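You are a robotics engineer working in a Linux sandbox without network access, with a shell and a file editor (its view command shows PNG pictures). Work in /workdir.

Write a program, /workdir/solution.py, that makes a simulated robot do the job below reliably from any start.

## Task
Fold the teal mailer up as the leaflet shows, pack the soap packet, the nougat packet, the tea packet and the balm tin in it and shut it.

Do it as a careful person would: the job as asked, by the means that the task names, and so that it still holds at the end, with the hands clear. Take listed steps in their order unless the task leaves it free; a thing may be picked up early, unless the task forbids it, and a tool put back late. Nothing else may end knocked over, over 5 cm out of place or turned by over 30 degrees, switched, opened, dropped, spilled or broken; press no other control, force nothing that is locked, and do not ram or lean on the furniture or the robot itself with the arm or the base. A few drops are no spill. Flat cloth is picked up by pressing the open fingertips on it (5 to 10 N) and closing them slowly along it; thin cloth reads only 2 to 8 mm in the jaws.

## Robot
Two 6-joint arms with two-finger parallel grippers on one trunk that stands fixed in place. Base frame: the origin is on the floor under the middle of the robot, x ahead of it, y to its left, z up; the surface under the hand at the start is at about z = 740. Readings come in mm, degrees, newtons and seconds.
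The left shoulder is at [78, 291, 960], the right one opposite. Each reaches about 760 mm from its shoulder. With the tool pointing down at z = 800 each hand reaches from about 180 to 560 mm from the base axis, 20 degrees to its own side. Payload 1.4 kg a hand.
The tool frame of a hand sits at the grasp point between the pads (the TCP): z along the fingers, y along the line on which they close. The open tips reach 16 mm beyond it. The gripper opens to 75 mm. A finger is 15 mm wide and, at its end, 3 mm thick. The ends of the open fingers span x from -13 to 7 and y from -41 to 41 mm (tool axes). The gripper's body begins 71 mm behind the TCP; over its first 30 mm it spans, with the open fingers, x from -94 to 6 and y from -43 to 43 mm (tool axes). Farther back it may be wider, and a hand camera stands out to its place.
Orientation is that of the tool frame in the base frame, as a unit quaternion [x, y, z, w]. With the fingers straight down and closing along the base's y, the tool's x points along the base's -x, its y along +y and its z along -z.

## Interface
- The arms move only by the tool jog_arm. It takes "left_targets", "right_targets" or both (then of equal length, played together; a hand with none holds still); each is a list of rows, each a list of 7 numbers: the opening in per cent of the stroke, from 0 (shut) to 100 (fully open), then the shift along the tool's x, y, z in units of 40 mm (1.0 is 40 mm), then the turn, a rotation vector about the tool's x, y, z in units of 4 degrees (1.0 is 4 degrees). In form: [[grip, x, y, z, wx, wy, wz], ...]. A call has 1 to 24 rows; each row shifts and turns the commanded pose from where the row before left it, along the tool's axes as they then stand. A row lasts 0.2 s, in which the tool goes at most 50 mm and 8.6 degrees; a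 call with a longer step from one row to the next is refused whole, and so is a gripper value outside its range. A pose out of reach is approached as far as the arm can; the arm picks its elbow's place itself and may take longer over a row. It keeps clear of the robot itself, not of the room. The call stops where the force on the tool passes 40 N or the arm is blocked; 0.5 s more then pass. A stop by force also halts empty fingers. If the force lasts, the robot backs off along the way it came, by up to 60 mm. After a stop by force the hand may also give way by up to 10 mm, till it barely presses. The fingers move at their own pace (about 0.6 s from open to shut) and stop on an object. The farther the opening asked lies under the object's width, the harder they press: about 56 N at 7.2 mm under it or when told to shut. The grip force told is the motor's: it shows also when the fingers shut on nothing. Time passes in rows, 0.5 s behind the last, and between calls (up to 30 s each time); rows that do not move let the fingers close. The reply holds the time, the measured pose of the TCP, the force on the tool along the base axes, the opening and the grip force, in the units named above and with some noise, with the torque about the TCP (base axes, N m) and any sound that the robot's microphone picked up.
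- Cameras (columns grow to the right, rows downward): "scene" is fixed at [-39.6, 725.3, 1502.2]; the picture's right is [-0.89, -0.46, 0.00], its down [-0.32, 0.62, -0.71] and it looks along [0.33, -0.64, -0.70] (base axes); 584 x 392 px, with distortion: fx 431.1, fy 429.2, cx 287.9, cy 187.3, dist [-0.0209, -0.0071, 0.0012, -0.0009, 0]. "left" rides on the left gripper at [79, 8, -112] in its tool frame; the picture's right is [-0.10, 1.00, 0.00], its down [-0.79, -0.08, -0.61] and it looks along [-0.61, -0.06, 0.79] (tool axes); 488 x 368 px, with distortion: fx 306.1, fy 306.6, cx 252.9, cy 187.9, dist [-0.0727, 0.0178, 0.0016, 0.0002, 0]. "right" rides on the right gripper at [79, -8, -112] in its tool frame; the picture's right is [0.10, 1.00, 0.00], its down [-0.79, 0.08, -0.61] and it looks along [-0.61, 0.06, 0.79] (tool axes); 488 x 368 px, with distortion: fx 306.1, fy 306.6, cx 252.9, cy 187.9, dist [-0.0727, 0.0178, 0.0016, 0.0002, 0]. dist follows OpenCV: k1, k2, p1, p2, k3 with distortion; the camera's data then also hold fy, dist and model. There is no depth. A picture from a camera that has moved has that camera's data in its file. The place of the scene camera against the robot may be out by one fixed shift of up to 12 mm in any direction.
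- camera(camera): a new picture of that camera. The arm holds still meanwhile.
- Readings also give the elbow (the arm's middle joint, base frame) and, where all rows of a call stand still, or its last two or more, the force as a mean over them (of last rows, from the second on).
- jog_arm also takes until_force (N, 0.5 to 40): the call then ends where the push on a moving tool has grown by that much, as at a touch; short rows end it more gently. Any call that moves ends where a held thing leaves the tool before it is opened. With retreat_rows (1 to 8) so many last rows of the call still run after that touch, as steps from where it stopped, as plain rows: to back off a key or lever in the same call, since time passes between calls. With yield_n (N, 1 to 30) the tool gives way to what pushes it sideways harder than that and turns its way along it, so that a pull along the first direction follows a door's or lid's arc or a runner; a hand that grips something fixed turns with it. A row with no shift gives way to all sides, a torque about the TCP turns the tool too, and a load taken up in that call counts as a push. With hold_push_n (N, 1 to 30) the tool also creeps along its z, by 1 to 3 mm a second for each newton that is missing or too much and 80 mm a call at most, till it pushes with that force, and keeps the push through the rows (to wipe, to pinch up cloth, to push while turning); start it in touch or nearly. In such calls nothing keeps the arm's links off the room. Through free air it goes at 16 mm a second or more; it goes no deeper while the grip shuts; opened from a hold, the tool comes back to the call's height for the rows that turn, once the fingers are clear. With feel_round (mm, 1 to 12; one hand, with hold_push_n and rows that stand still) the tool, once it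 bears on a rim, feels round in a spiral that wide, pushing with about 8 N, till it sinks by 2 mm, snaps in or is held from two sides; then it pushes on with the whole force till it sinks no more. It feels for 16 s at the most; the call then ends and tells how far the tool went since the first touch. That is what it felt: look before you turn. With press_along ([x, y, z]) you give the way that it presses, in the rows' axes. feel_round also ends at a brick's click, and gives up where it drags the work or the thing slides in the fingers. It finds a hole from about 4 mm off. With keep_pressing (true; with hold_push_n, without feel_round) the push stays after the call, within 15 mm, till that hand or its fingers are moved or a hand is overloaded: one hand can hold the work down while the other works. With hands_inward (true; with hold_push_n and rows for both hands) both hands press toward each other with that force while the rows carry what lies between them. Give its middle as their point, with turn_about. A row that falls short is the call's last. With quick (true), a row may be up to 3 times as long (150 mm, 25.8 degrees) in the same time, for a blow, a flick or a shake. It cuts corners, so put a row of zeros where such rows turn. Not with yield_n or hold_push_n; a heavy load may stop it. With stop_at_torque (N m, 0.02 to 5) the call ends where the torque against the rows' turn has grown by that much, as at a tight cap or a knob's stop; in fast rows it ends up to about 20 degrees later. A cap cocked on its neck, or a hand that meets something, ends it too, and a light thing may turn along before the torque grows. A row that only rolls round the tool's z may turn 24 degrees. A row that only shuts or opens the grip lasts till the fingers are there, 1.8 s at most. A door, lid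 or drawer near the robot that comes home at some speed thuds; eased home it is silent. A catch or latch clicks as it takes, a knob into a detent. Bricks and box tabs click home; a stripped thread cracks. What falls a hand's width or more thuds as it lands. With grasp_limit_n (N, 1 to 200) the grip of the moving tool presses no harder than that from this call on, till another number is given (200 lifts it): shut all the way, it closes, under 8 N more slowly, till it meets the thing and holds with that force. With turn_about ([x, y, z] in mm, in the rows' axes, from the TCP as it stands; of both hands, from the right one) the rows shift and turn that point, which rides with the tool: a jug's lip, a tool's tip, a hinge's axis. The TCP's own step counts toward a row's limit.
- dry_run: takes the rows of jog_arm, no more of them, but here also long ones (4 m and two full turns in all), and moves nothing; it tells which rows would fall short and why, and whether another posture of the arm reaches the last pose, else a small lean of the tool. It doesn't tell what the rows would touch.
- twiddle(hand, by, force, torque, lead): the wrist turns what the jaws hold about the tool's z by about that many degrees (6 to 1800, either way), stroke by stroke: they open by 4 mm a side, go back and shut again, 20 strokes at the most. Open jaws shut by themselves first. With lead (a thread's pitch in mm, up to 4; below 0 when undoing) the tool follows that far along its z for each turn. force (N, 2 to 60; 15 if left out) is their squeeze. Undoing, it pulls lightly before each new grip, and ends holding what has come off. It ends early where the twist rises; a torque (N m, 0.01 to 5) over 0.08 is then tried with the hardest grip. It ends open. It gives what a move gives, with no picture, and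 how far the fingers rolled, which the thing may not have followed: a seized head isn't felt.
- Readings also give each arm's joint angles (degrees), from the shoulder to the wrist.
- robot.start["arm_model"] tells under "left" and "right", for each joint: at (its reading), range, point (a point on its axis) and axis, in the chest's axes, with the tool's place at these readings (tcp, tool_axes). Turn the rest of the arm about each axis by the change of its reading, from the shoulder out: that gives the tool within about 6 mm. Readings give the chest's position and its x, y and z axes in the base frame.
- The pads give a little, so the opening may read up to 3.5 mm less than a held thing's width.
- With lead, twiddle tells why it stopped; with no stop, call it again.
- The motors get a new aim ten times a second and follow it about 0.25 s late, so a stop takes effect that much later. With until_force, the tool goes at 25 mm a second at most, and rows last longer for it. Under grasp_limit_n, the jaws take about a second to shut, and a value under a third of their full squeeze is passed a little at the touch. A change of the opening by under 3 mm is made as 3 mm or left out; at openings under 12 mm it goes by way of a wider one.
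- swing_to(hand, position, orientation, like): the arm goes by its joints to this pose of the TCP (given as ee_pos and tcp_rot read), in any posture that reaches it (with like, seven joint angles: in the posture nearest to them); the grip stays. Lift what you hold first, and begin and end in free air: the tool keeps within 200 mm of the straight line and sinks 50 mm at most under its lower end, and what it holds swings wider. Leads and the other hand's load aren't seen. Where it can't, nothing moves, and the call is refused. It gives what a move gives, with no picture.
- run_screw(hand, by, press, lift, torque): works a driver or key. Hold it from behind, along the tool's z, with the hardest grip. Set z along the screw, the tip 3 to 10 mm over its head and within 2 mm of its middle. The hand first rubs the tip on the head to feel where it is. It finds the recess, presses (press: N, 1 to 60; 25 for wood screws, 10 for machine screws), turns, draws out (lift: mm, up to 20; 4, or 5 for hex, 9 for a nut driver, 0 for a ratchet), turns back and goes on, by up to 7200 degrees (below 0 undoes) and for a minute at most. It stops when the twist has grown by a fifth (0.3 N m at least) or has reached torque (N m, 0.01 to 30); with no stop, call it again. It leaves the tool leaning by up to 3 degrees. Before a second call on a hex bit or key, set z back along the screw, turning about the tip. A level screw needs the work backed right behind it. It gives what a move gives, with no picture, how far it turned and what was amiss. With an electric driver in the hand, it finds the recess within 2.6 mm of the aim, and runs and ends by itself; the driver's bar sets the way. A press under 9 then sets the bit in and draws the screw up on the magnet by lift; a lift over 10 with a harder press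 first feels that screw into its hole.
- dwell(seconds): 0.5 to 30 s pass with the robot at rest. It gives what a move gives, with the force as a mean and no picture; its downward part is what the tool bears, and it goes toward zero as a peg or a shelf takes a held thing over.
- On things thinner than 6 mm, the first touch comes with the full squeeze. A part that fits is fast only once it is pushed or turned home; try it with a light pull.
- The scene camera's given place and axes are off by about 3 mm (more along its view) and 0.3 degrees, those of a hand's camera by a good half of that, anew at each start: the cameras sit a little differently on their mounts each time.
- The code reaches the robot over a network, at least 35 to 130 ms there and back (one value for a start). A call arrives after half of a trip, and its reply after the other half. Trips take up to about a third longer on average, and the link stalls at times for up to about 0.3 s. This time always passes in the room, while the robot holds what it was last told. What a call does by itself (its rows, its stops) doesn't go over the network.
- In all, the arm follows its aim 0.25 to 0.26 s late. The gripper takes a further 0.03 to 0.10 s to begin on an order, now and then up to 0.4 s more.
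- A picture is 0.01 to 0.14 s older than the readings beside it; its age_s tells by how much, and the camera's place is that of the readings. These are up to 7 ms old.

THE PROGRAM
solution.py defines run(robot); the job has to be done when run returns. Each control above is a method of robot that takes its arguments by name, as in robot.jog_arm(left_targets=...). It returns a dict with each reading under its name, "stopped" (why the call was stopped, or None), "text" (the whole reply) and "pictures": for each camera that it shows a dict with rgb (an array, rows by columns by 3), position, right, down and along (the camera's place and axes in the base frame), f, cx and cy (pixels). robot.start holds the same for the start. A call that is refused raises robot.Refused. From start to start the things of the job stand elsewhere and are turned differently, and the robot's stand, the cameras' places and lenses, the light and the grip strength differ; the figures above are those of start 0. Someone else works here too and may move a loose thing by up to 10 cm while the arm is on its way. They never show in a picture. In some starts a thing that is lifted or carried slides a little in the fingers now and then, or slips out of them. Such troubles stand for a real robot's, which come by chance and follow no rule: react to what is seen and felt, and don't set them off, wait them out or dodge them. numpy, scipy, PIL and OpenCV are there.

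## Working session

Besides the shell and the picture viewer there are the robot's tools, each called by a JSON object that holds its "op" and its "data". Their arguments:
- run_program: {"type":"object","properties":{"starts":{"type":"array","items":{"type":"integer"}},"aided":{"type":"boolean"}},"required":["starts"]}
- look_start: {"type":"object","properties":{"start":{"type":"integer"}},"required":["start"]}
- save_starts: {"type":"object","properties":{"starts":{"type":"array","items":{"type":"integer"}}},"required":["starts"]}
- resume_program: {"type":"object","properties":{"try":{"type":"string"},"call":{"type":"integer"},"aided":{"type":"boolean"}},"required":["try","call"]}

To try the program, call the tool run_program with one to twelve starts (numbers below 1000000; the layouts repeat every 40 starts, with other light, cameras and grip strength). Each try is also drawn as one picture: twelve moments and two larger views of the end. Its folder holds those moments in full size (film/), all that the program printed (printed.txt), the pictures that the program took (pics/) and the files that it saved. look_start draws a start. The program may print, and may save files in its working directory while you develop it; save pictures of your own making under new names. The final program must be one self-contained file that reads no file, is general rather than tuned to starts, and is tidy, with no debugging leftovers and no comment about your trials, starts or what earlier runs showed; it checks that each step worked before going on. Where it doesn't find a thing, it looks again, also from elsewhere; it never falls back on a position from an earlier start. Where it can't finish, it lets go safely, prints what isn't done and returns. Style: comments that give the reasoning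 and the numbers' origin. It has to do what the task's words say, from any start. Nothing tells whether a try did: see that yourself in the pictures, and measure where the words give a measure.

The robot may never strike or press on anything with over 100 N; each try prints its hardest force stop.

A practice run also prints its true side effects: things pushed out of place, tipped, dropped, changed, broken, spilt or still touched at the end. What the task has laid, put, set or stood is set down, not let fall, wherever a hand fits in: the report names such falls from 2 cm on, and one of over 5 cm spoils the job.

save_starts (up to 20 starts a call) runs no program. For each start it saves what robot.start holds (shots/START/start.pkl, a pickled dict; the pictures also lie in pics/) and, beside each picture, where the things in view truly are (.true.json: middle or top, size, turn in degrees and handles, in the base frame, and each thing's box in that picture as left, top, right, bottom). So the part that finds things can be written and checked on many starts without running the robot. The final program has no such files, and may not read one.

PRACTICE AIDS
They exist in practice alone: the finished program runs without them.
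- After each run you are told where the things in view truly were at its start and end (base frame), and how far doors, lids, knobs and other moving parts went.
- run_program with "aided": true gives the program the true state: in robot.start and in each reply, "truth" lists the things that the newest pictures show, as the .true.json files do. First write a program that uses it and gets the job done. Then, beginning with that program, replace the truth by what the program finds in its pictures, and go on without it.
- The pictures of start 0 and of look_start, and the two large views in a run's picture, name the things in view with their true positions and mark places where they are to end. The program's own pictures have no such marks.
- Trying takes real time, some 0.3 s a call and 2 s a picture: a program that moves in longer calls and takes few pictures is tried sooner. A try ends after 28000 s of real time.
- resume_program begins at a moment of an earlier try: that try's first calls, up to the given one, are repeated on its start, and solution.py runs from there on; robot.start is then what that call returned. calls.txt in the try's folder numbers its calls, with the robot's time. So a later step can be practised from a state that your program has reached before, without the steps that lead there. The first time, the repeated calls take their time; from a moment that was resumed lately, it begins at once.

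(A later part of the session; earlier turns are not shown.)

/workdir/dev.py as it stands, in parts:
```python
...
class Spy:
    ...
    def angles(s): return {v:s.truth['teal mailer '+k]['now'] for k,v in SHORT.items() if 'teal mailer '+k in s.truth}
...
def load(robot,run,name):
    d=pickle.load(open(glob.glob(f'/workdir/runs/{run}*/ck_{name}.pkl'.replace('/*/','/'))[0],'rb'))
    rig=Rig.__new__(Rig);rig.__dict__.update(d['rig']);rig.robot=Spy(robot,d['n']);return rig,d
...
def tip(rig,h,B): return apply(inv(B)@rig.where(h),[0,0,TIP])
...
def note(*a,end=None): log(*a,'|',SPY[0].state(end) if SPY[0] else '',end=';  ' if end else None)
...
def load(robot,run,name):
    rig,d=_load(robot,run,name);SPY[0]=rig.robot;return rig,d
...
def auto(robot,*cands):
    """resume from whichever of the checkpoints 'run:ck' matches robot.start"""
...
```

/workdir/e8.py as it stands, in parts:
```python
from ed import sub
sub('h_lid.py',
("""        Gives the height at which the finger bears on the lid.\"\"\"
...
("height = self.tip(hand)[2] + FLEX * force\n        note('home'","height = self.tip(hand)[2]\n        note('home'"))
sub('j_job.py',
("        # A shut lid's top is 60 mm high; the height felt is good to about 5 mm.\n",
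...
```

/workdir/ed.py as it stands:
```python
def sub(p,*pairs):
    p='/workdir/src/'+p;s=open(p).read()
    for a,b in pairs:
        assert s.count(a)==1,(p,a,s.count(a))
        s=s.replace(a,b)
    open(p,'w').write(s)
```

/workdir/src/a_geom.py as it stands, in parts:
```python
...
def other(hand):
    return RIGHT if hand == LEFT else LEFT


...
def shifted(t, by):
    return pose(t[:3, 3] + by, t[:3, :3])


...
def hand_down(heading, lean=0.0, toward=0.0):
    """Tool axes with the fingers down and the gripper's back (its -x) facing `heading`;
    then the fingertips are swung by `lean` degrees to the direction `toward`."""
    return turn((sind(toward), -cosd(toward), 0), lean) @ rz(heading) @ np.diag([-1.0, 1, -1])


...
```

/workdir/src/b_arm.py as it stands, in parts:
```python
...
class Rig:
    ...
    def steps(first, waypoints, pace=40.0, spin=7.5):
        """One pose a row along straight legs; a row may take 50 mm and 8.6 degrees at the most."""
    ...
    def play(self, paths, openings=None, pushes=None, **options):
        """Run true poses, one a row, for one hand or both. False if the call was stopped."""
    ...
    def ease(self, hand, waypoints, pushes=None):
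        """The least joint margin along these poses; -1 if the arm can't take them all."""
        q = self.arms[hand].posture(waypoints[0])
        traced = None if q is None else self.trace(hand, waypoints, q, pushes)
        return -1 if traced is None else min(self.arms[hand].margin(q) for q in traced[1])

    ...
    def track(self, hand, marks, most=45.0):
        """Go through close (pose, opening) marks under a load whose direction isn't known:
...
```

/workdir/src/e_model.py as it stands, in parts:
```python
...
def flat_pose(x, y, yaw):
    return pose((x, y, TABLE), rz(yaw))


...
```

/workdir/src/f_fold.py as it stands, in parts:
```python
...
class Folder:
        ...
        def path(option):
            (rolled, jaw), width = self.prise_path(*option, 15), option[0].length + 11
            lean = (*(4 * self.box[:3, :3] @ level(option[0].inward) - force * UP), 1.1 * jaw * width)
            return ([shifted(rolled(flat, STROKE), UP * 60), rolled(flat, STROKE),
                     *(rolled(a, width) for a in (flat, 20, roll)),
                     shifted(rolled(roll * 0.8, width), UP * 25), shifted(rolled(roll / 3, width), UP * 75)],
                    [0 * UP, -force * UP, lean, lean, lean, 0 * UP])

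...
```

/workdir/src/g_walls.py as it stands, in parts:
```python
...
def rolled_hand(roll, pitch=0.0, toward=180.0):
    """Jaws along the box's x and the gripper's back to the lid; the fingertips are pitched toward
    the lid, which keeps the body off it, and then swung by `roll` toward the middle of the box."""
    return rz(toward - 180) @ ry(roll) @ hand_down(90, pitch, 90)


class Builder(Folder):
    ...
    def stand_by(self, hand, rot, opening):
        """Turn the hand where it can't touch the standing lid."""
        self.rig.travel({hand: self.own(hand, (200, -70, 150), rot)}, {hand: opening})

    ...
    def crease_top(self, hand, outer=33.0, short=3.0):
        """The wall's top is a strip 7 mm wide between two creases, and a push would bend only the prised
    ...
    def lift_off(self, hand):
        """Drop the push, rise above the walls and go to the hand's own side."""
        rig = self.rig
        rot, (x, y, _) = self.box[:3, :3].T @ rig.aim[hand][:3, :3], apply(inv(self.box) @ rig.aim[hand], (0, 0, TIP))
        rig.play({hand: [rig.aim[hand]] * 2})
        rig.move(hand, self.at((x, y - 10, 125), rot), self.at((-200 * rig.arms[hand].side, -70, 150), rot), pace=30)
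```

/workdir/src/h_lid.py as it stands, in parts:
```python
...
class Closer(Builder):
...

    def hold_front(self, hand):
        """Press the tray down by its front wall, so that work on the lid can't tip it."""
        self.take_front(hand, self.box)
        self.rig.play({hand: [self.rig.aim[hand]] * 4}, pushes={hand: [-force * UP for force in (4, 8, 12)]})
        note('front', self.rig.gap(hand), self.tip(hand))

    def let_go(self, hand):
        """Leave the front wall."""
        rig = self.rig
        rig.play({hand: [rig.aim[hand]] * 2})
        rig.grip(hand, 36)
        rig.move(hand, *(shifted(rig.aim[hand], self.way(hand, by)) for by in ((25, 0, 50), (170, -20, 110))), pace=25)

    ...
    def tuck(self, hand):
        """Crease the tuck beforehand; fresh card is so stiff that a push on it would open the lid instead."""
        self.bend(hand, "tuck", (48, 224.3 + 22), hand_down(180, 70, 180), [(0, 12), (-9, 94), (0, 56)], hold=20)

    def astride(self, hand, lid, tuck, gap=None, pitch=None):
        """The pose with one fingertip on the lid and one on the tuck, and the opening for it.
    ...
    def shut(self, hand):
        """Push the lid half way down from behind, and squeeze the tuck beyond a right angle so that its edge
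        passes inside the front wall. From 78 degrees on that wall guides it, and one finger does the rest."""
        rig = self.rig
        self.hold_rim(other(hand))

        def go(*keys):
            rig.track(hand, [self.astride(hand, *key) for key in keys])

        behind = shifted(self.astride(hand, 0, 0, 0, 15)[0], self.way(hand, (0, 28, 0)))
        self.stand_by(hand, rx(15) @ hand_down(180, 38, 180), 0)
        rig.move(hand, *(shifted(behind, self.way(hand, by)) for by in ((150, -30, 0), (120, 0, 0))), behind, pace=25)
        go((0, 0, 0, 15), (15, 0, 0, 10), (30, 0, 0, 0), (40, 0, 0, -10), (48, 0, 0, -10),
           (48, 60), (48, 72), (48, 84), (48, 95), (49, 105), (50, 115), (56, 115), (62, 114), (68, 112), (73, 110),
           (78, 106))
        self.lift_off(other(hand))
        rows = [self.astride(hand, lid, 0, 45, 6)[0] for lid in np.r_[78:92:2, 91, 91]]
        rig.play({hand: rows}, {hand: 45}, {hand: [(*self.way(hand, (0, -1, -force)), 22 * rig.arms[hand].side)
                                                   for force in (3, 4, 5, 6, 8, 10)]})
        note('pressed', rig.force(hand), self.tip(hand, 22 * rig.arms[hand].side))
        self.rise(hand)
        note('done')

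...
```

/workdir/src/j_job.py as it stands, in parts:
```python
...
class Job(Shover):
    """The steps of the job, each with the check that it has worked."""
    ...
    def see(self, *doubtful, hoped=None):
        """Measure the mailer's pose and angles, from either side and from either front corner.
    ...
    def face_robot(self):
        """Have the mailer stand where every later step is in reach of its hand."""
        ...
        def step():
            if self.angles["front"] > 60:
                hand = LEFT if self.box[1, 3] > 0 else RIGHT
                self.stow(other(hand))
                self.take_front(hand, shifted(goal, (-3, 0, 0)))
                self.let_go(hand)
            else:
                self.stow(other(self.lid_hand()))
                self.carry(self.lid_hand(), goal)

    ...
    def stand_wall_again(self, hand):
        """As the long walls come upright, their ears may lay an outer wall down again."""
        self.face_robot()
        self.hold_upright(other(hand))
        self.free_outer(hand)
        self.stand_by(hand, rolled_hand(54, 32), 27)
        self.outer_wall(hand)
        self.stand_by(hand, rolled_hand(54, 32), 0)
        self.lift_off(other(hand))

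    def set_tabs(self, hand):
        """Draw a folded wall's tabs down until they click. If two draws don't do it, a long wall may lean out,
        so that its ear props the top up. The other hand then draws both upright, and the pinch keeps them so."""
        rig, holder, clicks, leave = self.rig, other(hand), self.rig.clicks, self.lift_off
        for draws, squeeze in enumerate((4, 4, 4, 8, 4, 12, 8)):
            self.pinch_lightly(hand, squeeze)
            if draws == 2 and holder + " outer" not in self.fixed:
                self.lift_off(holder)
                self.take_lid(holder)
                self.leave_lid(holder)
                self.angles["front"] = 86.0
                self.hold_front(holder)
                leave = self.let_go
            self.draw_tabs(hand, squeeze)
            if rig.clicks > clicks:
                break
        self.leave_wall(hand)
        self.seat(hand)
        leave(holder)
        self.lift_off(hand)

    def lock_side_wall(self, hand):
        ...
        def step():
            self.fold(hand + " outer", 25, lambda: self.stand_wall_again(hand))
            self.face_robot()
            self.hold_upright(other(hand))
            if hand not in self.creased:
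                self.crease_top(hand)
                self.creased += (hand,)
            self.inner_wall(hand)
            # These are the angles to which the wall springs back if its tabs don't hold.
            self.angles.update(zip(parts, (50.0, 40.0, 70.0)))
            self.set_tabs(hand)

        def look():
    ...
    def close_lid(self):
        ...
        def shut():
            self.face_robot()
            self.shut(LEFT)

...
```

```bash
cd /workdir; cut -c1-170 runs/150_start222/log.txt | grep -v "off axis\|^    \["; awk '/== ck 12 /,0' runs/143_start225/log.txt | cut -c1-170
```

```text
resumed 143_start222 9
pin [11.3 -6.7  1.7] [-0.9  0.1 16.7] | #531 F=77 B=72 lfe=78 rfe=79 lbe=77 rbe=73 lo=38 ro=37 ri=23 x=456 y=-4 yaw=-93
rails [-89.7  -6.4  52.6] | #534 B=74 lo=9 lt=5 li=38
square [-93.3  -8.3  43.9] | #535 F=92 B=84 lfe=73 rfe=86 lbe=72 lo=4 lt=-0 li=20 ro=28
eased [-93.4  -8.4  44.9] | #536 F=90 B=83 rfe=83 lo=11
swayed [-93.3  -8.1  46.9] 51.8 | #537 F=84 B=82 rfe=79 lo=16
clamped 2.4 [151.  -10.6  35.1] | #543 ro=31 ri=20
turned 2.4 [142.7  -9.2  38.8] | #548 lfe=71
off | #551 rt=34 ri=23
down [102.6 -14.9  13.1] | #568 lfe=69 rfe=89 lbe=69 rbe=89 ro=89 rt=85 ri=79
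pinched 0 8.3 [ 95.6 -11.5  15.9] | #569 lfe=65 rt=69 ri=111 y=-6
again 9.0 | #571 lfe=64 lbe=65 rt=71 ri=110
slid [ 95.  -15.5  11.7] 9.4 | #573 lfe=59 lbe=61 lo=11 ro=90 rt=76 ri=105 tilt=0
again 8.5 | #576 
slid [ 95.8 -11.   16. ] 9.4 | #578 lfe=57 rt=80 ri=101
   #579 heard: click, click
off | #581 lbe=59 lo=9
seat [79.3  0.9 57.8] | #584 lfe=48 lbe=51 lo=4 rt=82 ri=97
end | #588 lbe=62
wall 232
== ck 12 at call 893 t=1464
dragged [ 42.2 -57.5  41.2] | #900 y=6
front 2.4 [ 43.2 -58.8  38.7] | #901 F=90
gripped 2.1 | #904 lid=-3 T=16
bent [-48.3  50.7 167.7] [-48.   54.6 170. ] | #906 lid=-7 T=93
off | #909 B=89 T=55
SEE [455.  -6.] -91.1 err 5 -12 -1.8 T~58 rw~110 0.57 | #922 
rim0 [92.6 -5.8 56.4] [-1.2  0.9  9.2] | #927 lid=-1
rim [94.6 -7.2 51.6] [-1.3  0.8 25.6] | #928 
   #954 stopped: stopped in row 3 (left hand): the held thing left the tool; the commanded pose is now the measured one
pressed [-1.2  1.  11.7] [  7.4 -34.8  61.3] | #960 F=89 lid=88 T=91 x=453 y=9
done | #961 
SEE [458.  -2.] -90.2 err 4 -10 -1.6 T~83 0.88 | #971 
home [ -2.7 -37.9  54.8] [ 0.   0.6 21. ] 54.8 | #974 B=91 lid=91 T=89 rw=106
off | #975 
SEE [458.  -3.] -90.0 err 4 -11 -1.4  0.88 | #985 
== ck 13 at call 985 t=1608
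wall 2230
```

```bash
cd /workdir && python - <<'E'
from ed import sub
sub('j_job.py',
('''    def set_tabs(self, hand):
        """Draw a folded wall's tabs down until they click. If two draws don't do it, a long wall may lean out,
        so that its ear props the top up. The other hand then draws both upright, and the pinch keeps them so."""
''','''    def set_tabs(self, hand, patience):
        """Draw a folded wall's tabs down until they click. If `patience` draws don't do it, a long wall may lean
        out, so that its ear props the top up. The other hand then draws both upright, and the pinch keeps them so."""
'''),
('if draws == 2 and','if draws == patience and'),
('''            if hand not in self.creased:
                self.crease_top(hand)
''','''            first = hand not in self.creased
            if first:
                self.crease_top(hand)
'''),
('self.set_tabs(hand)\n','self.set_tabs(hand, 2 if first else 0)\n'))
E
ls runs/142_start222/pics | grep png | tail -150 | tr '\n' ' '; echo; wc -l runs/142_start222/calls.txt; sed -n '940,945p' runs/142_start222/calls.txt; cat mont2.py
```

```text
1792_right.png 1800_left.png 1802_right.png 1805_left.png 1807_right.png 1815_left.png 1817_right.png 1820_left.png 1822_right.png 1829_left.png 182_left.png 1831_right.png 1834_left.png 1836_right.png 184_right.png 197_left.png 199_right.png 212_left.png 214_right.png 217_left.png 219_right.png 220_scene.png 224_left.png 227_left.png 231_left.png 234_left.png 237_left.png 240_left.png 245_right.png 248_right.png 251_right.png 255_right.png 258_right.png 261_right.png 273_left.png 275_right.png 279_left.png 281_right.png 291_left.png 293_right.png 296_left.png 298_right.png 321_left.png 323_right.png 326_left.png 328_right.png 342_left.png 344_right.png 347_left.png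 349_right.png 359_left.png 361_right.png 364_left.png 366_right.png 377_left.png 379_right.png 382_left.png 384_right.png 420_left.png 422_right.png 425_left.png 427_right.png 442_left.png 444_right.png 447_left.png 449_right.png 493_left.png 495_right.png 498_left.png 500_right.png 544_left.png 546_right.png 549_left.png 551_right.png 568_left.png 570_right.png 573_left.png 575_right.png 592_left.png 594_right.png 597_left.png 599_right.png 658_left.png 660_right.png 663_left.png 665_right.png 692_left.png 694_right.png 697_left.png 699_right.png 747_left.png 749_right.png 752_left.png 754_right.png 758_left.png 761_left.png 765_left.png 784_left.png 786_right.png 790_left.png 792_right.png 795_left.png 799_left.png 816_left.png 818_right.png 821_left.png 823_right.png 826_right.png 830_right.png 848_left.png 850_right.png 853_left.png 855_right.png 859_left.png 862_right.png 865_left.png 867_right.png 870_left.png 872_right.png 875_left.png 877_right.png 880_left.png 882_right.png 888_right.png 897_left.png 899_right.png 902_left.png 904_right.png 907_right.png 911_right.png 929_left.png 931_right.png 934_left.png 937_right.png 940_left.png 942_right.png 945_left.png 947_right.png 951_left.png 954_right.png 958_right.png 975_left.png 977_right.png 980_left.png 982_right.png 985_left.png 987_right.png 990_left.png 992_right.png 997_left.png 
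1766 runs/142_start222/calls.txt
940 1481.8 s jog_arm
941 1485.4 s jog_arm
942 1487.4 s jog_arm
943 1489.1 s jog_arm
944 1490.3 s jog_arm
945 1495.7 s jog_arm
import sys,glob,cv2,numpy as np
run=glob.glob(f'/workdir/runs/{sys.argv[1]}*')[0];cols=int(sys.argv[2]);s=float(sys.argv[3]);ims=[]
for n in sys.argv[4:]:
    f=glob.glob(run+'/pics/%03d_*.png'%int(n))[0]
    im=cv2.resize(cv2.imread(f),(int(488*s),int(368*s)),interpolation=cv2.INTER_AREA);cv2.putText(im,f.split('/')[-1][:-4],(4,14),0,.45,(0,0,255),1);ims.append(im)
while len(ims)%cols: ims.append(ims[0]*0)
cv2.imwrite('/workdir/v/m.png',np.vstack([np.hstack(ims[i:i+cols]) for i in range(0,len(ims),cols)]))
```

```bash
cd /workdir && ls runs/142_start222/pics | grep png | sort -n | awk -F_ '$1>990 && $1<1300' | tr '\n' ' '
```

```text
992_right.png 997_left.png 1027_left.png 1029_right.png 1032_left.png 1034_right.png 1065_left.png 1067_right.png 1070_left.png 1072_right.png 1095_left.png 1097_right.png 1100_left.png 1102_right.png 1155_left.png 1157_right.png 1160_left.png 1162_right.png 1176_left.png 1178_right.png 1181_left.png 1183_right.png 1197_left.png 1199_right.png 1202_left.png 1204_right.png 1219_left.png 1221_right.png 1224_left.png 1226_right.png 1240_left.png 1242_right.png 1245_left.png 1247_right.png 1261_left.png 1263_right.png 1266_left.png 1268_right.png 1275_left.png 1277_right.png 1280_left.png 1282_right.png 1291_left.png 1293_right.png 1296_left.png 1298_right.png 
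```

```bash
cd /workdir && python mont2.py 142_start222 4 0.8 1095 1097 1100 1102 1155 1157 1160 1162
```

```text
(no output)
```

View /workdir/v/m.png

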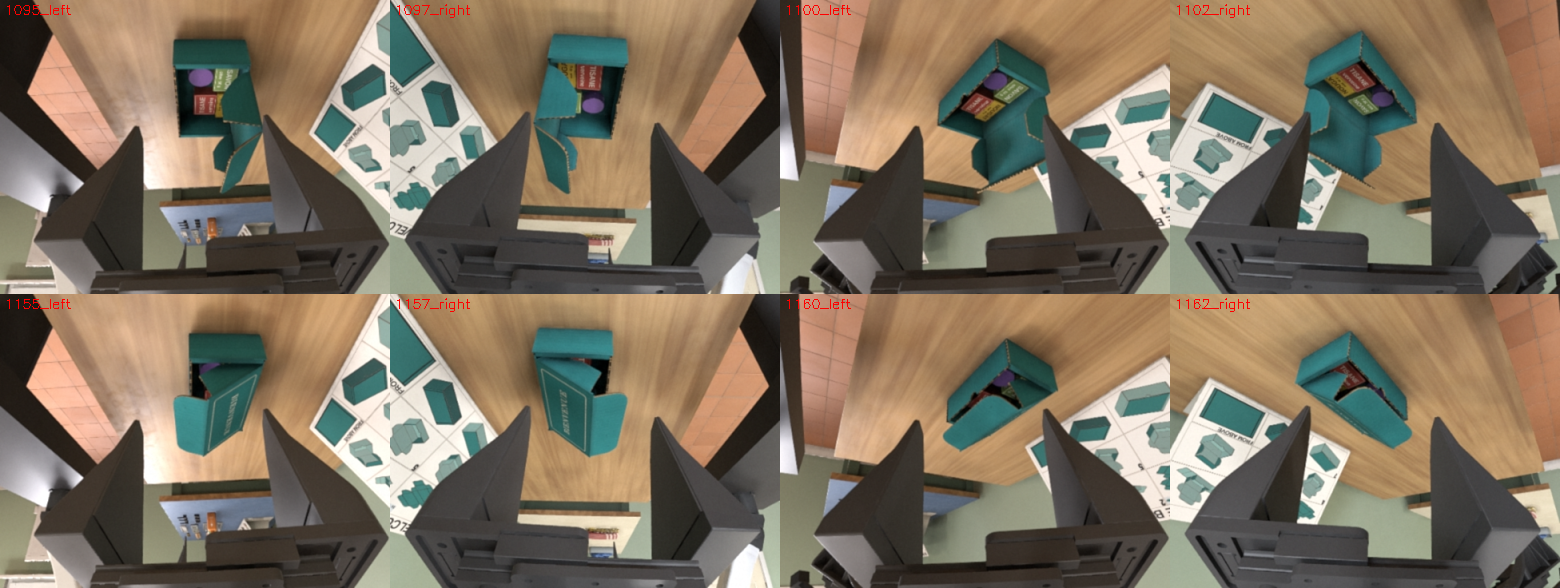

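```bash
cd /workdir && cat o38.py | head -30; cat > t63.py <<'E'
from dev import *
d=pickle.load(open('runs/143_start225/ck_12.pkl','rb'))
rig=Rig.__new__(Rig);rig.__dict__.update(d['rig']);F=Job(rig);F.__dict__.update(d['F'])
keys=[(30,0,0,0),(40,0,0,-10),(48,0,0,-10),(48,60),(48,95),(50,115),(62,114),(78,106),(91,0,45,6)]
for yaw in(-100,-90,-80):
  print('yaw',yaw)
  for y in(-40,0,40):
    o=[]
    for x in(400,420,445,470,490,510,530,550):
        F.box=flat_pose(x,y,yaw)
        a=rig.ease(LEFT,[F.astride(LEFT,*k)[0] for k in keys])
        b=rig.ease(RIGHT,[F.own(RIGHT,p,rolled_hand(42)) for p in((200,-70,150),(115,-10,95),(90,-8,63))],[0*UP,0*UP,-28*UP])
        behind = shifted(F.astride(LEFT, 0, 0, 0, 15)[0], F.way(LEFT, (0, 28, 0)))
        c=rig.ease(LEFT,[behind])
        o.append('%d:%d/%d/%d'%(x,a,b,c))
    print(y,*o)
E
python t63.py
```

```text
from dev import *
import dev
class Fake:
    class Refused(Exception): pass
    start={}
    def dry_run(s,**k): return {'text':''}
def job(run='126_start38',ck='1'):
    d=pickle.load(open(f'runs/{run}/ck_{ck}.pkl','rb'))
    rig=Rig.__new__(Rig);rig.__dict__.update(d['rig']);rig.robot=Fake()
    F=Job(rig);F.__dict__.update(d['F']);return F
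def put(F,hand,T):
    q=F.rig.arms[hand].posture(T);assert q is not None
    r=dict(F.rig.reading);j=np.zeros(7);j[JOINTS]=q;r[hand+'_joint angles']=list(j);F.rig.reading=r;F.rig.aim[hand]=T;F.rig.command[hand]=F.rig.arms[hand].forward(q)
dev.note=lambda *a,**k: print(*a)
yaw -100
-40 400:25/40/43 420:20/40/35 445:10/39/21 470:-1/39/-1 490:-1/37/-1 510:-1/36/-1 530:-1/34/-1 550:-1/32/-1
0 400:26/44/48 420:21/45/44 445:14/45/33 470:0/45/17 490:-1/44/-1 510:-1/43/-1 530:-1/41/-1 550:-1/39/-1
40 400:20/42/48 420:20/46/45 445:14/47/40 470:6/47/28 490:-1/47/13 510:-1/46/-1 530:-1/46/-1 550:-1/44/-1
yaw -90
-40 400:37/28/51 420:33/27/44 445:26/25/33 470:10/23/19 490:-1/21/-1 510:-1/18/-1 530:-1/15/-1 550:-1/9/-1
0 400:30/35/56 420:33/34/52 445:27/32/43 470:20/29/31 490:7/27/18 510:-1/24/-1 530:-1/21/-1 550:-1/11/-1
40 400:22/42/56 420:25/41/53 445:27/38/49 470:21/36/39 490:14/33/28 510:-1/30/14 530:-1/27/-1 550:-1/9/-1
yaw -80
-40 400:44/15/58 420:44/13/51 445:38/10/42 470:27/5/31 490:14/1/19 510:-1/-1/-1 530:-1/-1/-1 550:-1/-1/-1
0 400:35/21/62 420:37/19/59 445:39/15/50 470:34/11/41 490:26/7/31 510:11/-1/18 530:-1/-1/-1 550:-1/-1/-1
40 400:27/27/62 420:29/25/60 445:33/21/56 470:33/17/47 490:29/12/39 510:22/-1/28 530:1/-1/14 550:-1/-1/-1
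```

```bash
cd /workdir && python - <<'E'
from ed import sub
sub('h_lid.py',
('''    def hold_front(self, hand):
''','''    def steer(self, goal):
        """Slide the mailer to `goal` between both hands' fingertips, for when the lid hangs over the front wall."""
        rig, rot = self.rig, hand_down(180, 40, 180)

        def go(keys, pace, force=0.0):
            """Keys are the fingertips' x and z."""
            rig.play({h: rig.steps(rig.aim[h], [self.own(h, (x, 0, z), rot) for x, z in keys], pace) for h in HANDS},
                     pushes={h: [self.way(h, (-force, 0, 0))] for h in HANDS})

        for hand in HANDS:
            self.stand_by(hand, rot, 50)
        go([(135, 90), (122, 30)], 25)
        go([(98, 28)], 5)
        go([(98, 28)] * 2, 5, 2.5)
        note('between', self.tip(LEFT), self.tip(RIGHT))
        self.box = goal
        go([(98, 28)] * 3, 5, 4)
        note('steered', self.tip(LEFT), self.tip(RIGHT))
        go([(122, 30)], 6)
        go([(170, 130)], 25)

    def hold_front(self, hand):
'''),
('''        def go(*keys):
            rig.track(hand, [self.astride(hand, *key) for key in keys])

''','''        def go(*keys):
            for key in keys:
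                rig.track(hand, [self.astride(hand, *key)])

''') if 0 else ('''        self.lift_off(other(hand))
        rows = [self.astride''','''        note('in', self.tip(hand), rig.gap(hand))
        self.lift_off(other(hand))
        rows = [self.astride'''))
sub('j_job.py',
('''            if self.angles["front"] > 60:
                hand = LEFT if''','''            if self.angles["lid"] > 20:
                self.steer(goal)
            elif self.angles["front"] > 60:
                hand = LEFT if'''))
E
cat > solution.py <<'E'
import sys;sys.path.insert(0,'/workdir')
import dev
from dev import *
@guarded
def run(robot):
    F,k=auto(robot,'143_start225:12');rig=F.rig
    F.hold_front(RIGHT);F.tuck(LEFT);F.let_go(RIGHT);F.angles['tuck']=58;F.see('tuck')
    real=Job.astride
    def off(s,*a,**k):
        T,g=real(s,*a,**k);return shifted(T,s.way(LEFT,(0,-14,0))),g
    Job.astride=off;dev.DEBUG=True
    F.shut(LEFT)
    Job.astride=real;dev.DEBUG=False
    F.angles['lid']=89;F.see('lid')
    F.steer(flat_pose(480,-15,-98));F.see()
    F.face_robot()
    dev.DEBUG=True
    F.close_lid()
E
```

```text
(no output)
```

{"op": "resume_program", "data": {"try": "143_start225", "call": 893, "aided": true}}

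```text
start 225: the program ran to its end; ended at 1762 s after 216 calls; force stops 0; side effects: none; picture: runs/151_start225/film.png
truly, at the start (base frame, mm): teal mailer middle [437.0, 52.0, 741.0], turned -15.0 degrees; soap packet middle [254.0, 246.0, 751.0], turned -168.0 degrees; teal mailer inside top [438.0, 56.0, 743.0], turned -15.0 degrees; nougat packet middle [321.0, 430.0, 750.0], turned -16.0 degrees; tea packet middle [368.0, -147.0, 751.0], turned -84.0 degrees; balm tin middle [336.0, -445.0, 751.0], turned 170.0 degrees; teal mailer left front ear middle [300.0, 1.0, 741.0], turned to -0.0 degrees (shut 90.0, open 0.0); teal mailer front wall middle [415.0, -30.0, 741.0], turned to 0.0 degrees (shut 90.0, open 0.0); teal mailer left back ear middle [342.0, 164.0, 741.0], turned to 0.0 degrees (shut 90.0, open 0.0); teal mailer left wall top middle [282.0, 93.0, 741.0], turned to 0.0 degrees (shut 90.0, open 0.0); teal mailer left outer wall middle [313.0, 85.0, 741.0], turned to -0.0 degrees (shut 90.0, open 0.0); teal mailer left inner wall middle [251.0, 101.0, 741.0], turned to 0.0 degrees (shut 90.0, open 0.0); teal mailer left lid wing middle [375.0, 245.0, 741.0], turned to 0.0 degrees (shut 90.0, open 0.0); teal mailer back wall middle [458.0, 135.0, 741.0], turned to -0.0 degrees (shut 90.0, open 0.0); teal mailer right front ear middle [531.0, -59.0, 741.0], turned to -0.0 degrees (shut 90.0, open 0.0); teal mailer lid middle [480.0, 216.0, 741.0], turned to -0.0 degrees (shut 90.0, open 0.0)
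truly, at the end (base frame, mm): teal mailer right wall top middle [460.0, -86.0, 799.0], turned to 93.3 degrees (shut 90.0, open 0.0); teal mailer left wall top middle [453.0, 105.0, 800.0], turned to 86.5 degrees (shut 90.0, open 0.0); teal mailer right outer wall middle [460.0, -89.0, 771.0], turned to 89.5 degrees (shut 90.0, open 0.0); teal mailer left outer wall middle [453.0, 108.0, 771.0], turned to 89.5 degrees (shut 90.0, open 0.0); teal mailer right lid wing middle [460.0, -73.0, 776.0], turned to 101.2 degrees (shut 90.0, open 0.0); teal mailer left lid wing middle [454.0, 92.0, 776.0], turned to 102.2 degrees (shut 90.0, open 0.0); teal mailer right inner wall middle [460.0, -82.0, 771.0], turned to 86.0 degrees (shut 90.0, open 0.0); teal mailer left inner wall middle [453.0, 101.0, 771.0], turned to 92.7 degrees (shut 90.0, open 0.0); teal mailer front wall middle [400.0, 7.0, 770.0], turned to 89.4 degrees (shut 90.0, open 0.0); teal mailer tuck flap middle [403.0, 8.0, 769.0], turned to 88.0 degrees (shut 90.0, open 0.0); teal mailer lid middle [457.0, 9.0, 797.0], turned to 91.5 degrees (shut 90.0, open 0.0); teal mailer back wall middle [512.0, 11.0, 771.0], turned to 90.9 degrees (shut 90.0, open 0.0)
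truly, parts that move: teal mailer left front ear turns from 90 (shut) to 0 (open) degrees: -0 at the start, -14.4 to 134.9 on the way, 89.5 at the end; teal mailer front wall turns from 90 (shut) to 0 (open) degrees: 0 at the start, 0 to 141.7 on the way, 89.4 at the end; teal mailer left back ear turns from 90 (shut) to 0 (open) degrees: 0 at the start, -2.6 to 162.4 on the way, 89.5 at the end; teal mailer left wall top turns from 90 (shut) to 0 (open) degrees: 0 at the start, 0 to 98.3 on the way, 86.5 at the end; teal mailer left outer wall turns from 90 (shut) to 0 (open) degrees: -0 at the start, -0.1 to 90.4 on the way, 89.5 at the end; teal mailer left inner wall turns from 90 (shut) to 0 (open) degrees: 0 at the start, -0.1 to 111.1 on the way, 92.7 at the end; teal mailer left lid wing turns from 90 (shut) to 0 (open) degrees: 0 at the start, -0.3 to 172 on the way, 102.2 at the end; teal mailer back wall turns from 90 (shut) to 0 (open) degrees: -0 at the start, -0 to 135.8 on the way, 90.9 at the end
```

```bash
cd /workdir; cut -c1-200 runs/151_start225/log.txt | grep -v "off axis\|^    \[" | head -90
```

```text
resumed 143_start225 12
dragged [ 41.8 -57.6  41.2] | #900 F=90 B=90 lfe=90 rfe=90 rbe=90 ro=90 rt=94 ri=86 rw=102 x=450 y=5 yaw=-89
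front 2.4 [ 43.2 -58.8  38.9] | #901 
gripped 2.1 | #904 lid=-3 T=17 lw=102
bent [-48.6  50.4 167.9] [-48.   54.6 170. ] | #906 lid=-7 T=94 lt=87
off | #909 B=89 T=55
SEE [456.  -5.] -90.9 err 5 -11 -1.5 T~61 0.57 | #922 lo=90
rim0 [93.  -6.  56.3] [ 1.6 -0.4  9.2] | #927 lid=-1
rim [95.7 -8.2 50.8] [ 0.9  1.2 26.6] | #928 
t -7 -1 -2 | lid=5;  t -3 -1 -2 | lid=7;  lead [-9. -2. -3.] | #932 
t -8 -1 -1 | lid=15;  t -1 -1 0 | lid=18;  lead [-17.  -3.  -4.] | #934 
t -4 1 -6 | lid=28;  t -1 2 -2 | lid=31;  lead [-23.  -0. -11.] | #936 
t 5 3 1 | lid=44;  t 4 2 1 | ;  t 3 0 0 | ;  lead [-11.   5.  -9.] | #939 
t -2 0 3 | lid=50;  lead [-13.   4.  -6.] | #940 
t -1 -2 1 | lid=48;  lead [-14.   3.  -6.] | #941 
t 5 -1 0 | lid=51 T=56;  t 4 -1 -1 | ;  lead [-6.  1. -6.] | #943 
t 4 0 3 | T=67;  t 3 0 1 | ;  lead [ 1.  1. -3.] | #945 
t 2 1 2 | T=78;  lead [ 3.  2. -2.] | #946 
t 2 0 1 | T=88;  lead [ 4.  2. -1.] | #947 
t 1 0 -1 | T=98;  lead [ 5.  2. -2.] | #948 
t -5 3 -5 | lid=53 T=106;  t -3 4 -6 | ;  t -3 2 -4 | T=105;  t 0 1 0 | lid=56 T=102;  lead [ -4.  11. -15.] | #952 
t 1 1 0 | lid=62 T=99;  lead [ -3.  12. -15.] | #953 
t -3 1 -8 | F=91 T=101;  t -2 2 -7 | ;  t -3 2 -7 | ;  t -4 3 -7 | T=103;  lead [-14.  18. -39.] | #957 
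t 0 1 7 | F=90 lid=75 T=101;  t 5 -5 15 | lid=81 T=98;  t 7 -9 14 | ;  t 4 -6 9 | ;  lead [1. 0. 1.] | #961 
t 1 0 1 | ;  lead [1. 0. 2.] | #962 
in [ 14.7 -53.7  74.2] 29.0 | #962 
pressed [-1.   0.7 12.9] [  6.4 -55.6  56.6] | #965 lid=92 T=88 li=93
done | #966 
SEE [455.  -6.] -90.4 err 4 -11 -1.1  0.88 | #976 
between [-101.9   -0.5   29.5] [102.8  -1.4  28.8] | #981 
steered [-103.2   -1.4   28.8] [100.3   0.3  26.5] | #982 lbe=90 x=453 y=1 yaw=-96
SEE [457. -11.] -97.1 err 4 -11 -1.2  0.87 | #994 
between [-101.4    0.1   28.4] [103.3  -2.9  28.1] | #999 y=-1
steered [-97.8  -0.2  27.3] [106.2  -2.5  27.6] | #1000 x=457 y=6 yaw=-90
TROUBLE see the left arm can't reach where it has to go | #1002 
SEE [461.  -5.] -90.7 err 4 -11 -1.6  0.87 | #1017 
between [-101.6   -0.9   29.5] [103.4  -2.4  28.3] | #1022 
steered [-99.5  -1.5  26.4] [104.4  -0.9  25.3] | #1023 y=8
TROUBLE see the left arm can't reach where it has to go | #1025 
SEE [461.  -3.] -90.0 err 4 -11 -1.1  0.87 | #1040 
between [-102.    -0.9   28.3] [103.1  -2.8  28.3] | #1045 yaw=-88
steered [-99.7  -0.5  27.3] [104.1  -1.3  25. ] | #1046 
TROUBLE see the left arm can't reach where it has to go | #1048 
SEE [461.  -2.] -89.2 err 4 -11 -0.7  0.87 | #1063 
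between [-102.    -1.5   29. ] [103.   -2.3  28.1] | #1068 
steered [-99.9  -1.4  25.7] [103.9  -1.7  24.6] | #1069 
TROUBLE see the left arm can't reach where it has to go | #1071 
SEE [461.  -2.] -89.4 err 5 -11 -1.4  0.87 | #1086 
between [-101.7   -1.1   28.9] [103.2  -2.2  28.9] | #1091 
steered [-100.1   -1.6   25.5] [103.9  -2.2  25.6] | #1092 
TROUBLE see the left arm can't reach where it has to go | #1094 
SEE [460.  -2.] -89.2 err 4 -11 -1.2  0.87 | #1109 
.py", line 73, in run
    try: f(robot)
         ~^^^^^^^
  File "solution.py", line 16, in run
    F.face_robot()
    ~~~~~~~~~~~~^^
  File "/workdir/src/j_job.py", line 144, in face_robot
    self.persist("the mailer won't stand facing the robot", step, in_place, self.see)
    ~~~~~~~~~~~~^^^^^^^^^^^^^^^^^^^^^^^^^^^^^^^^^^^^^^^^^^^^^^^^^^^^^^^^^^^^^^^^^^^^^
  File "/workdir/src/i_things.py", line 320, in persist
    raise Trouble(complaint)
dev.Trouble: the mailer won't stand facing the robot

wall 447
```

```bash
cd /workdir && python - <<'E'
from ed import sub
sub('h_lid.py',
('''        go([(98, 28)] * 2, 5, 2.5)
''','''        go([(98, 28)] * 2, 5, 6)
        go([(98, 28)] * 2, 5, 12)
'''),
('go([(98, 28)] * 3, 5, 4)','go([(98, 28)] * 3, 5, 12)'),
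('''        go([(122, 30)], 6)
        go([(170, 130)], 25)
''','''        go([(98, 28)] * 2, 5, 6)
        go([(122, 30)], 6)
        for hand in HANDS:
            self.lift_off(hand)
'''),
('''(48, 95), (49, 105), (50, 115), (56, 115), (62, 114), (68, 112), (73, 110),
           (78, 106))''','''(48, 95), (49, 105), (50, 114), (52, 121), (57, 121), (62, 120), (68, 116),
           (73, 112), (78, 106))'''))
E
cat > solution.py <<'E'
import sys;sys.path.insert(0,'/workdir')
import dev
from dev import *
@guarded
def run(robot):
    F,k=auto(robot,'143_start225:12');rig=F.rig
    F.hold_front(RIGHT);F.tuck(LEFT);F.let_go(RIGHT);F.angles['tuck']=58;F.see('tuck')
    real=Job.astride
    def off(s,*a,**k):
        T,g=real(s,*a,**k);return shifted(T,s.way(LEFT,(0,-25 if len(a)<4 else -8,0))),g
    Job.astride=off;dev.DEBUG=True
    F.shut(LEFT)
    Job.astride=real;dev.DEBUG=False
    F.angles['lid']=89;F.see('lid')
    F.steer(flat_pose(480,-15,-98));F.see()
    F.steer(flat_pose(445,0,-90));F.see()
    dev.DEBUG=True
    if F.angles['lid']<81: F.shut(LEFT)
E
```

```text
(no output)
```

{"op": "resume_program", "data": {"try": "143_start225", "call": 893, "aided": true}}

```text
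start 225: the program ran to its end; ended at 1704 s after 161 calls; force stops 0; side effects: none; picture: runs/152_start225/film.png
truly, at the start (base frame, mm): teal mailer middle [437.0, 52.0, 741.0], turned -15.0 degrees; soap packet middle [254.0, 246.0, 751.0], turned -168.0 degrees; teal mailer inside top [438.0, 56.0, 743.0], turned -15.0 degrees; nougat packet middle [321.0, 430.0, 750.0], turned -16.0 degrees; tea packet middle [368.0, -147.0, 751.0], turned -84.0 degrees; balm tin middle [336.0, -445.0, 751.0], turned 170.0 degrees; teal mailer left front ear middle [300.0, 1.0, 741.0], turned to -0.0 degrees (shut 90.0, open 0.0); teal mailer front wall middle [415.0, -30.0, 741.0], turned to 0.0 degrees (shut 90.0, open 0.0); teal mailer left back ear middle [342.0, 164.0, 741.0], turned to 0.0 degrees (shut 90.0, open 0.0); teal mailer left wall top middle [282.0, 93.0, 741.0], turned to 0.0 degrees (shut 90.0, open 0.0); teal mailer left outer wall middle [313.0, 85.0, 741.0], turned to -0.0 degrees (shut 90.0, open 0.0); teal mailer left inner wall middle [251.0, 101.0, 741.0], turned to 0.0 degrees (shut 90.0, open 0.0); teal mailer left lid wing middle [375.0, 245.0, 741.0], turned to 0.0 degrees (shut 90.0, open 0.0); teal mailer back wall middle [458.0, 135.0, 741.0], turned to -0.0 degrees (shut 90.0, open 0.0); teal mailer right front ear middle [531.0, -59.0, 741.0], turned to -0.0 degrees (shut 90.0, open 0.0); teal mailer lid middle [480.0, 216.0, 741.0], turned to -0.0 degrees (shut 90.0, open 0.0)
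truly, at the end (base frame, mm): teal mailer middle [481.0, 5.0, 741.0], turned -89.0 degrees; soap packet middle [514.0, 42.0, 754.0], turned 91.0 degrees; teal mailer inside top [485.0, 5.0, 743.0], turned -89.0 degrees; nougat packet middle [517.0, -36.0, 753.0], turned -88.0 degrees; tea packet middle [473.0, -30.0, 754.0], turned -90.0 degrees; balm tin middle [465.0, 46.0, 754.0], turned -161.0 degrees; teal mailer tuck flap middle [422.0, 5.0, 859.0], turned to 45.1 degrees (shut 90.0, open 0.0); teal mailer lid middle [491.0, 5.0, 831.0], turned to 53.3 degrees (shut 90.0, open 0.0); teal mailer front wall middle [425.0, 5.0, 770.0], turned to 90.9 degrees (shut 90.0, open 0.0); teal mailer right lid wing middle [479.0, -77.0, 815.0], turned to 102.1 degrees (shut 90.0, open 0.0); teal mailer left lid wing middle [478.0, 88.0, 815.0], turned to 102.1 degrees (shut 90.0, open 0.0); teal mailer right wall top middle [482.0, -90.0, 799.0], turned to 93.8 degrees (shut 90.0, open 0.0); teal mailer left wall top middle [480.0, 101.0, 800.0], turned to 86.6 degrees (shut 90.0, open 0.0); teal mailer right inner wall middle [482.0, -86.0, 771.0], turned to 85.5 degrees (shut 90.0, open 0.0); teal mailer left inner wall middle [480.0, 97.0, 771.0], turned to 92.7 degrees (shut 90.0, open 0.0); teal mailer back wall middle [537.0, 6.0, 771.0], turned to 91.3 degrees (shut 90.0, open 0.0)
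truly, parts that move: teal mailer left front ear turns from 90 (shut) to 0 (open) degrees: -0 at the start, -0 to 89.5 on the way, 89.5 at the end; teal mailer front wall turns from 90 (shut) to 0 (open) degrees: 0 at the start, 0 to 91 on the way, 90.9 at the end; teal mailer left back ear turns from 90 (shut) to 0 (open) degrees: 0 at the start, 0 to 0 on the way, 0 at the end; teal mailer left wall top turns from 90 (shut) to 0 (open) degrees: 0 at the start, 0 to 86.7 on the way, 86.6 at the end; teal mailer left outer wall turns from 90 (shut) to 0 (open) degrees: -0 at the start, -0 to 90.5 on the way, 89.5 at the end; teal mailer left inner wall turns from 90 (shut) to 0 (open) degrees: 0 at the start, 0 to 92.7 on the way, 92.7 at the end; teal mailer left lid wing turns from 90 (shut) to 0 (open) degrees: 0 at the start, 0 to 102.4 on the way, 102.1 at the end; teal mailer back wall turns from 90 (shut) to 0 (open) degrees: -0 at the start, -0 to 91.3 on the way, 91.3 at the end
```

```bash
cd /workdir; cut -c1-200 runs/152_start225/log.txt | grep -v "off axis\|^    \[" | sed 's/lead \[[^]]*\] | //' | tail -n +8 | head -90
```

```text
rim0 [93.7 -6.6 56.5] [ 1.4 -0.4  9.4] | #926 
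rim [94.5 -9.4 51.4] [ 0.3  0.7 26.5] | #927 
t -6 -1 -2 | B=90 lid=3;  t -3 -1 -2 | ;  #931 
t -8 0 -2 | B=91 lid=12;  t -2 0 -2 | lid=15;  #933 
t -7 0 -5 | lid=24;  t -3 0 -2 | lid=27;  #935 
t 3 1 3 | lid=42;  #936 
t 2 1 4 | lid=50;  t 5 1 2 | ;  t 3 0 -4 | lid=47;  t 1 2 -1 | ;  #940 
t -6 0 2 | lid=51;  t 0 1 1 | ;  #942 
t 3 0 -1 | lid=53;  #943 
t 4 0 -1 | ;  #944 
t 6 0 1 | lid=55 T=62;  t 4 -1 1 | ;  #946 
t 1 0 1 | T=76;  #947 
t 2 1 0 | T=83;  #948 
t -1 0 1 | T=92;  #949 
t -2 0 -2 | lid=59;  #950 
t -1 1 -1 | lid=63;  #951 
t -1 1 -1 | lid=69 T=82;  #952 
t 0 0 1 | lid=74 T=66;  #953 
t -3 0 -1 | lid=77 T=55;  #954 
in [ 15.2 -61.4  76.5] 27.6 | #954 
pressed [-2.1  2.1 12.8] [ 10.9 -46.2  64.2] | #957 F=91 lid=87 T=38
done | #958 lid=51 T=44
SEE [454.  -6.] -91.1 err 3 -11 -1.8 lid~55 0.74 | #968 
between [-99.2  -0.9  29.7] [99.6 -1.6 30.7] | #974 
steered [-101.    -9.8   28.5] [96.8  2.8 32.8] | #975 lid=49 x=471 y=-1 yaw=-96
SEE [476. -13.] -97.0 err 4 -12 -0.9  0.68 | #991 
between [-98.6  -1.1  29.8] [100.1  -3.2  29.4] | #997 
steered [-95.1   1.8  30.4] [102.2  -3.8  28. ] | #998 x=483 y=7 yaw=-90
TROUBLE see the left arm can't reach where it has to go | #1004 
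SEE [487.  -4.] -91.3 err 4 -12 -1.5 T~30 0.60 | #1017 
rim0 [93.9 -7.9 55.8] [-2.  -0.5  9.6] | #1021 
rim [ 96.1 -10.   50. ] [ 1.5  0.9 26.8] | #1022 
t -1 -2 1 | ;  #1025 
t -2 -2 1 | ;  #1026 
t 2 2 -5 | ;  t 0 1 -3 | ;  #1028 
t 2 1 2 | ;  #1029 
t -2 -2 5 | ;  t 0 -1 3 | ;  #1031 
t -1 1 -3 | lid=51;  #1032 
t 3 0 -1 | B=91 lid=54 T=53;  #1033 
t 6 1 2 | lid=57 T=60;  t 1 2 -3 | ;  #1035 
t 7 1 6 | B=90 lid=62 T=68;  t 5 1 2 | B=89;  t 1 1 -3 | lid=58 T=71;  #1038 
t -20 -1 -7 | B=90 lid=64 T=55;  t -9 -2 -4 | B=91 lid=67;  t -1 -1 -1 | lid=70;  #1041 
t 4 0 0 | lid=72;  #1042 
t 0 3 -4 | ;  t 0 2 -2 | ;  #1044 
t -1 1 -2 | lid=78;  #1045 
t -2 1 -3 | lid=82;  #1046 
t -2 -1 -2 | lid=86;  #1047 
t -4 -1 -1 | T=52;  #1048 
t -5 1 -1 | T=49;  t -2 1 -2 | ;  #1050 
in [ 15.7 -37.6  77.2] 28.3 | #1050 
pressed [-2.   2.4 14.7] [  9.5 -40.6  63.3] | #1053 T=40 x=480
done | #1054 lid=53 T=45 y=5
wall 456
```

```bash
cd /workdir && python - <<'E'
import glob
def show(run,npics):
    L=[l.split() for l in open(f'runs/{run}/calls.txt')]
    L=[(int(l[0]),float(l[1]),l[3]) for l in L if l[0].isdigit()]
    cams=[i for i,l in enumerate(L) if l[2]=='camera']
    pics=sorted(int(f.split('/')[-1].split('_')[0]) for f in glob.glob(f'runs/{run}/pics/*.png'))
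    pics=[p for p in pics if p>0]
    if npics>0: k=pics.index(npics)-(len(pics)-len(cams))
    else: k=len(cams)+npics
    best=max(range(k-3,min(k+4,len(cams)-1)),key=lambda j:cams[j+1]-cams[j])
    a,b=cams[best],cams[best+1]
    print(run,L[a][0],' '.join(('%.1f'%(L[i][1]-L[i-1][1]))+('' if L[i][2]=='jog_arm' else L[i][2][0]) for i in range(a+1,b)))
show('142_start222',1102)
for s in(220,221,223,224,226,227,228,229,230,238): show(f'142_start{s}',-9)
show('143_start225',-9)
E
```

```text
142_start222 1036 2.8 1.9 1.0 2.5 1.7 2.6 3.2 1.3 1.4 0.8 1.2 1.1 0.7 1.1 1.0 0.8 0.7 1.4 0.9 0.8 1.6 1.3 1.2 0.7 1.2 1.2 0.8 0.8 0.9 1.0 0.7 0.8 1.4 0.7s 0.8s 0.8 1.2 1.2 0.8 1.7 0.7 0.8 1.3 2.2 3.0 1.5 3.5 0.7s 0.8s 1.8 1.0d
142_start220 977 2.9 2.1 1.0 1.1 2.6 1.7 2.5 3.3 1.4 1.5 0.8 1.3 1.0 0.9 1.3 0.8 0.9 1.0 1.8 1.0 0.9 1.3 1.2 1.8 1.2 1.8 1.1 1.0 0.9 1.6 1.6 0.8 1.6 1.0s 0.9s 0.8 1.5 2.3 3.1 1.6 3.8 1.1d
142_start221 1004 2.8 2.0 1.0 1.0 2.8 1.6 2.4 3.5 1.4 1.4 1.0 1.2 1.1 0.8 1.2 0.8 1.0 1.4 1.1 0.8 1.2 1.3 1.2 1.3 1.2 1.0 1.1 0.8 1.0 0.8 0.8 1.6 0.9s 0.8s 0.8 1.4 2.2 3.1 1.6 3.5 1.1d
142_start223 986 2.7 2.3 0.9 2.7 1.5 2.5 3.3 1.4 1.4 0.9 1.2 1.0 0.8 1.2 1.0 0.7 1.4 1.0 0.8 1.2 1.7 1.2 0.8 1.1 1.2 0.9 1.0 1.0 0.8 1.3 1.5 0.9s 0.8s 0.8 0.8 0.9 0.8 1.7 0.8s 0.8s 0.8 1.4 2.2 3.0 1.6 3.6 1.1d
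142_start224 983 2.8 2.0 0.9 1.0 2.5 1.6 2.3 3.2 1.4 1.4 0.8 1.1 1.0 0.7 1.2 0.7 0.8 1.0 1.5 0.9 0.8 1.2 1.1 1.4 1.1 1.7 0.9 1.0 0.8 0.9 0.8 0.7 1.2 1.3 2.2 2.9 1.6 3.5 1.1d
142_start226 1162 2.9 2.0 1.0 0.9 2.6 1.6 2.4 3.1 1.4 1.3 1.0 1.1 1.0 0.8 1.2 0.8 0.7 1.0 1.5 1.0 0.7 1.2 1.1 1.1 0.8 1.2 1.6 0.9 1.0 1.2 0.8 1.4 0.8s 0.8s 0.8 1.5 0.9s 0.7s 0.8 0.7 0.8 0.7 1.4 2.1 3.0 1.5 3.5 1.1d
142_start227 1030 2.8 2.0 1.0 1.0 2.5 1.7 2.4 3.2 1.4 1.3 1.0 1.2 0.9 0.8 1.2 0.8 0.8 0.9 1.6 1.0 0.8 1.6 1.2 0.8 1.2 1.2 1.2 0.9 1.0 0.8 0.8 0.8 0.9 1.6 0.9s 0.8s 0.8 1.3 2.3 3.0 1.6 3.4 1.1d
142_start228 972 2.9 2.0 1.2 1.0 2.7 1.6 2.7 3.3 1.5 1.4 0.9 0.9 1.2 1.1 0.8 1.3 1.0 0.9 0.9 1.5 1.1 0.8 1.3 1.2 1.8 1.2 1.8 0.8 1.1 1.1 1.4 1.5 1.0s 0.8s 0.9 0.8 0.9 0.9 1.4 0.9s 0.9s 1.5 1.5 2.3 3.0 1.9 3.5 1.1d
142_start229 1002 2.8 2.0 1.0 1.0 2.6 1.6 2.6 3.2 1.3 0.8 1.2 0.8 1.1 1.0 0.8 1.2 1.0 0.7 0.8 1.4 1.0 0.7 1.2 1.7 1.2 0.7 1.2 1.2 1.0 1.0 1.2 1.0 0.8 0.8 1.6 0.9s 0.9s 0.7 1.4 2.2 3.0 1.6 3.6 1.1d
142_start230 974 3.0 2.0 1.0 2.6 1.6 2.8 3.3 1.3 0.9 1.2 0.7 1.2 0.9 1.2 1.1 1.4 1.0 0.8 1.7 1.2 0.8 1.3 1.2 1.3 1.0 1.1 0.9 0.8 1.4 1.5s 0.8s 0.8 1.5 0.9s 0.8s 1.3 1.5 2.3 3.0 1.6 3.7 1.0d
142_start238 1063 2.8 2.0 1.0 0.9 2.6 1.6 2.6 3.2 1.4 0.8 1.2 0.7 1.4 1.0 0.7 1.2 0.8 0.7 1.0 1.6 0.9 0.8 1.2 1.7 1.2 1.1 1.3 0.7 1.0 1.0 1.2 0.8 1.6 0.8s 0.8s 0.8 1.8 0.8s 0.8s 0.8 0.7 0.8 1.4 2.2 2.9 1.7 3.9 1.0d
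143_start225 922 2.7 2.0 0.9 1.0 2.6 1.5 2.4 3.2 1.3 1.4 0.7 1.2 0.9 0.8 1.1 1.0 1.3 1.0 0.7 1.2 1.1 1.3 0.7 1.2 1.7 0.9 1.0 0.7 0.8 0.7 1.0 1.5 0.8s 0.8s 0.7 1.4 2.1 3.0 1.5 3.4 1.1d
```

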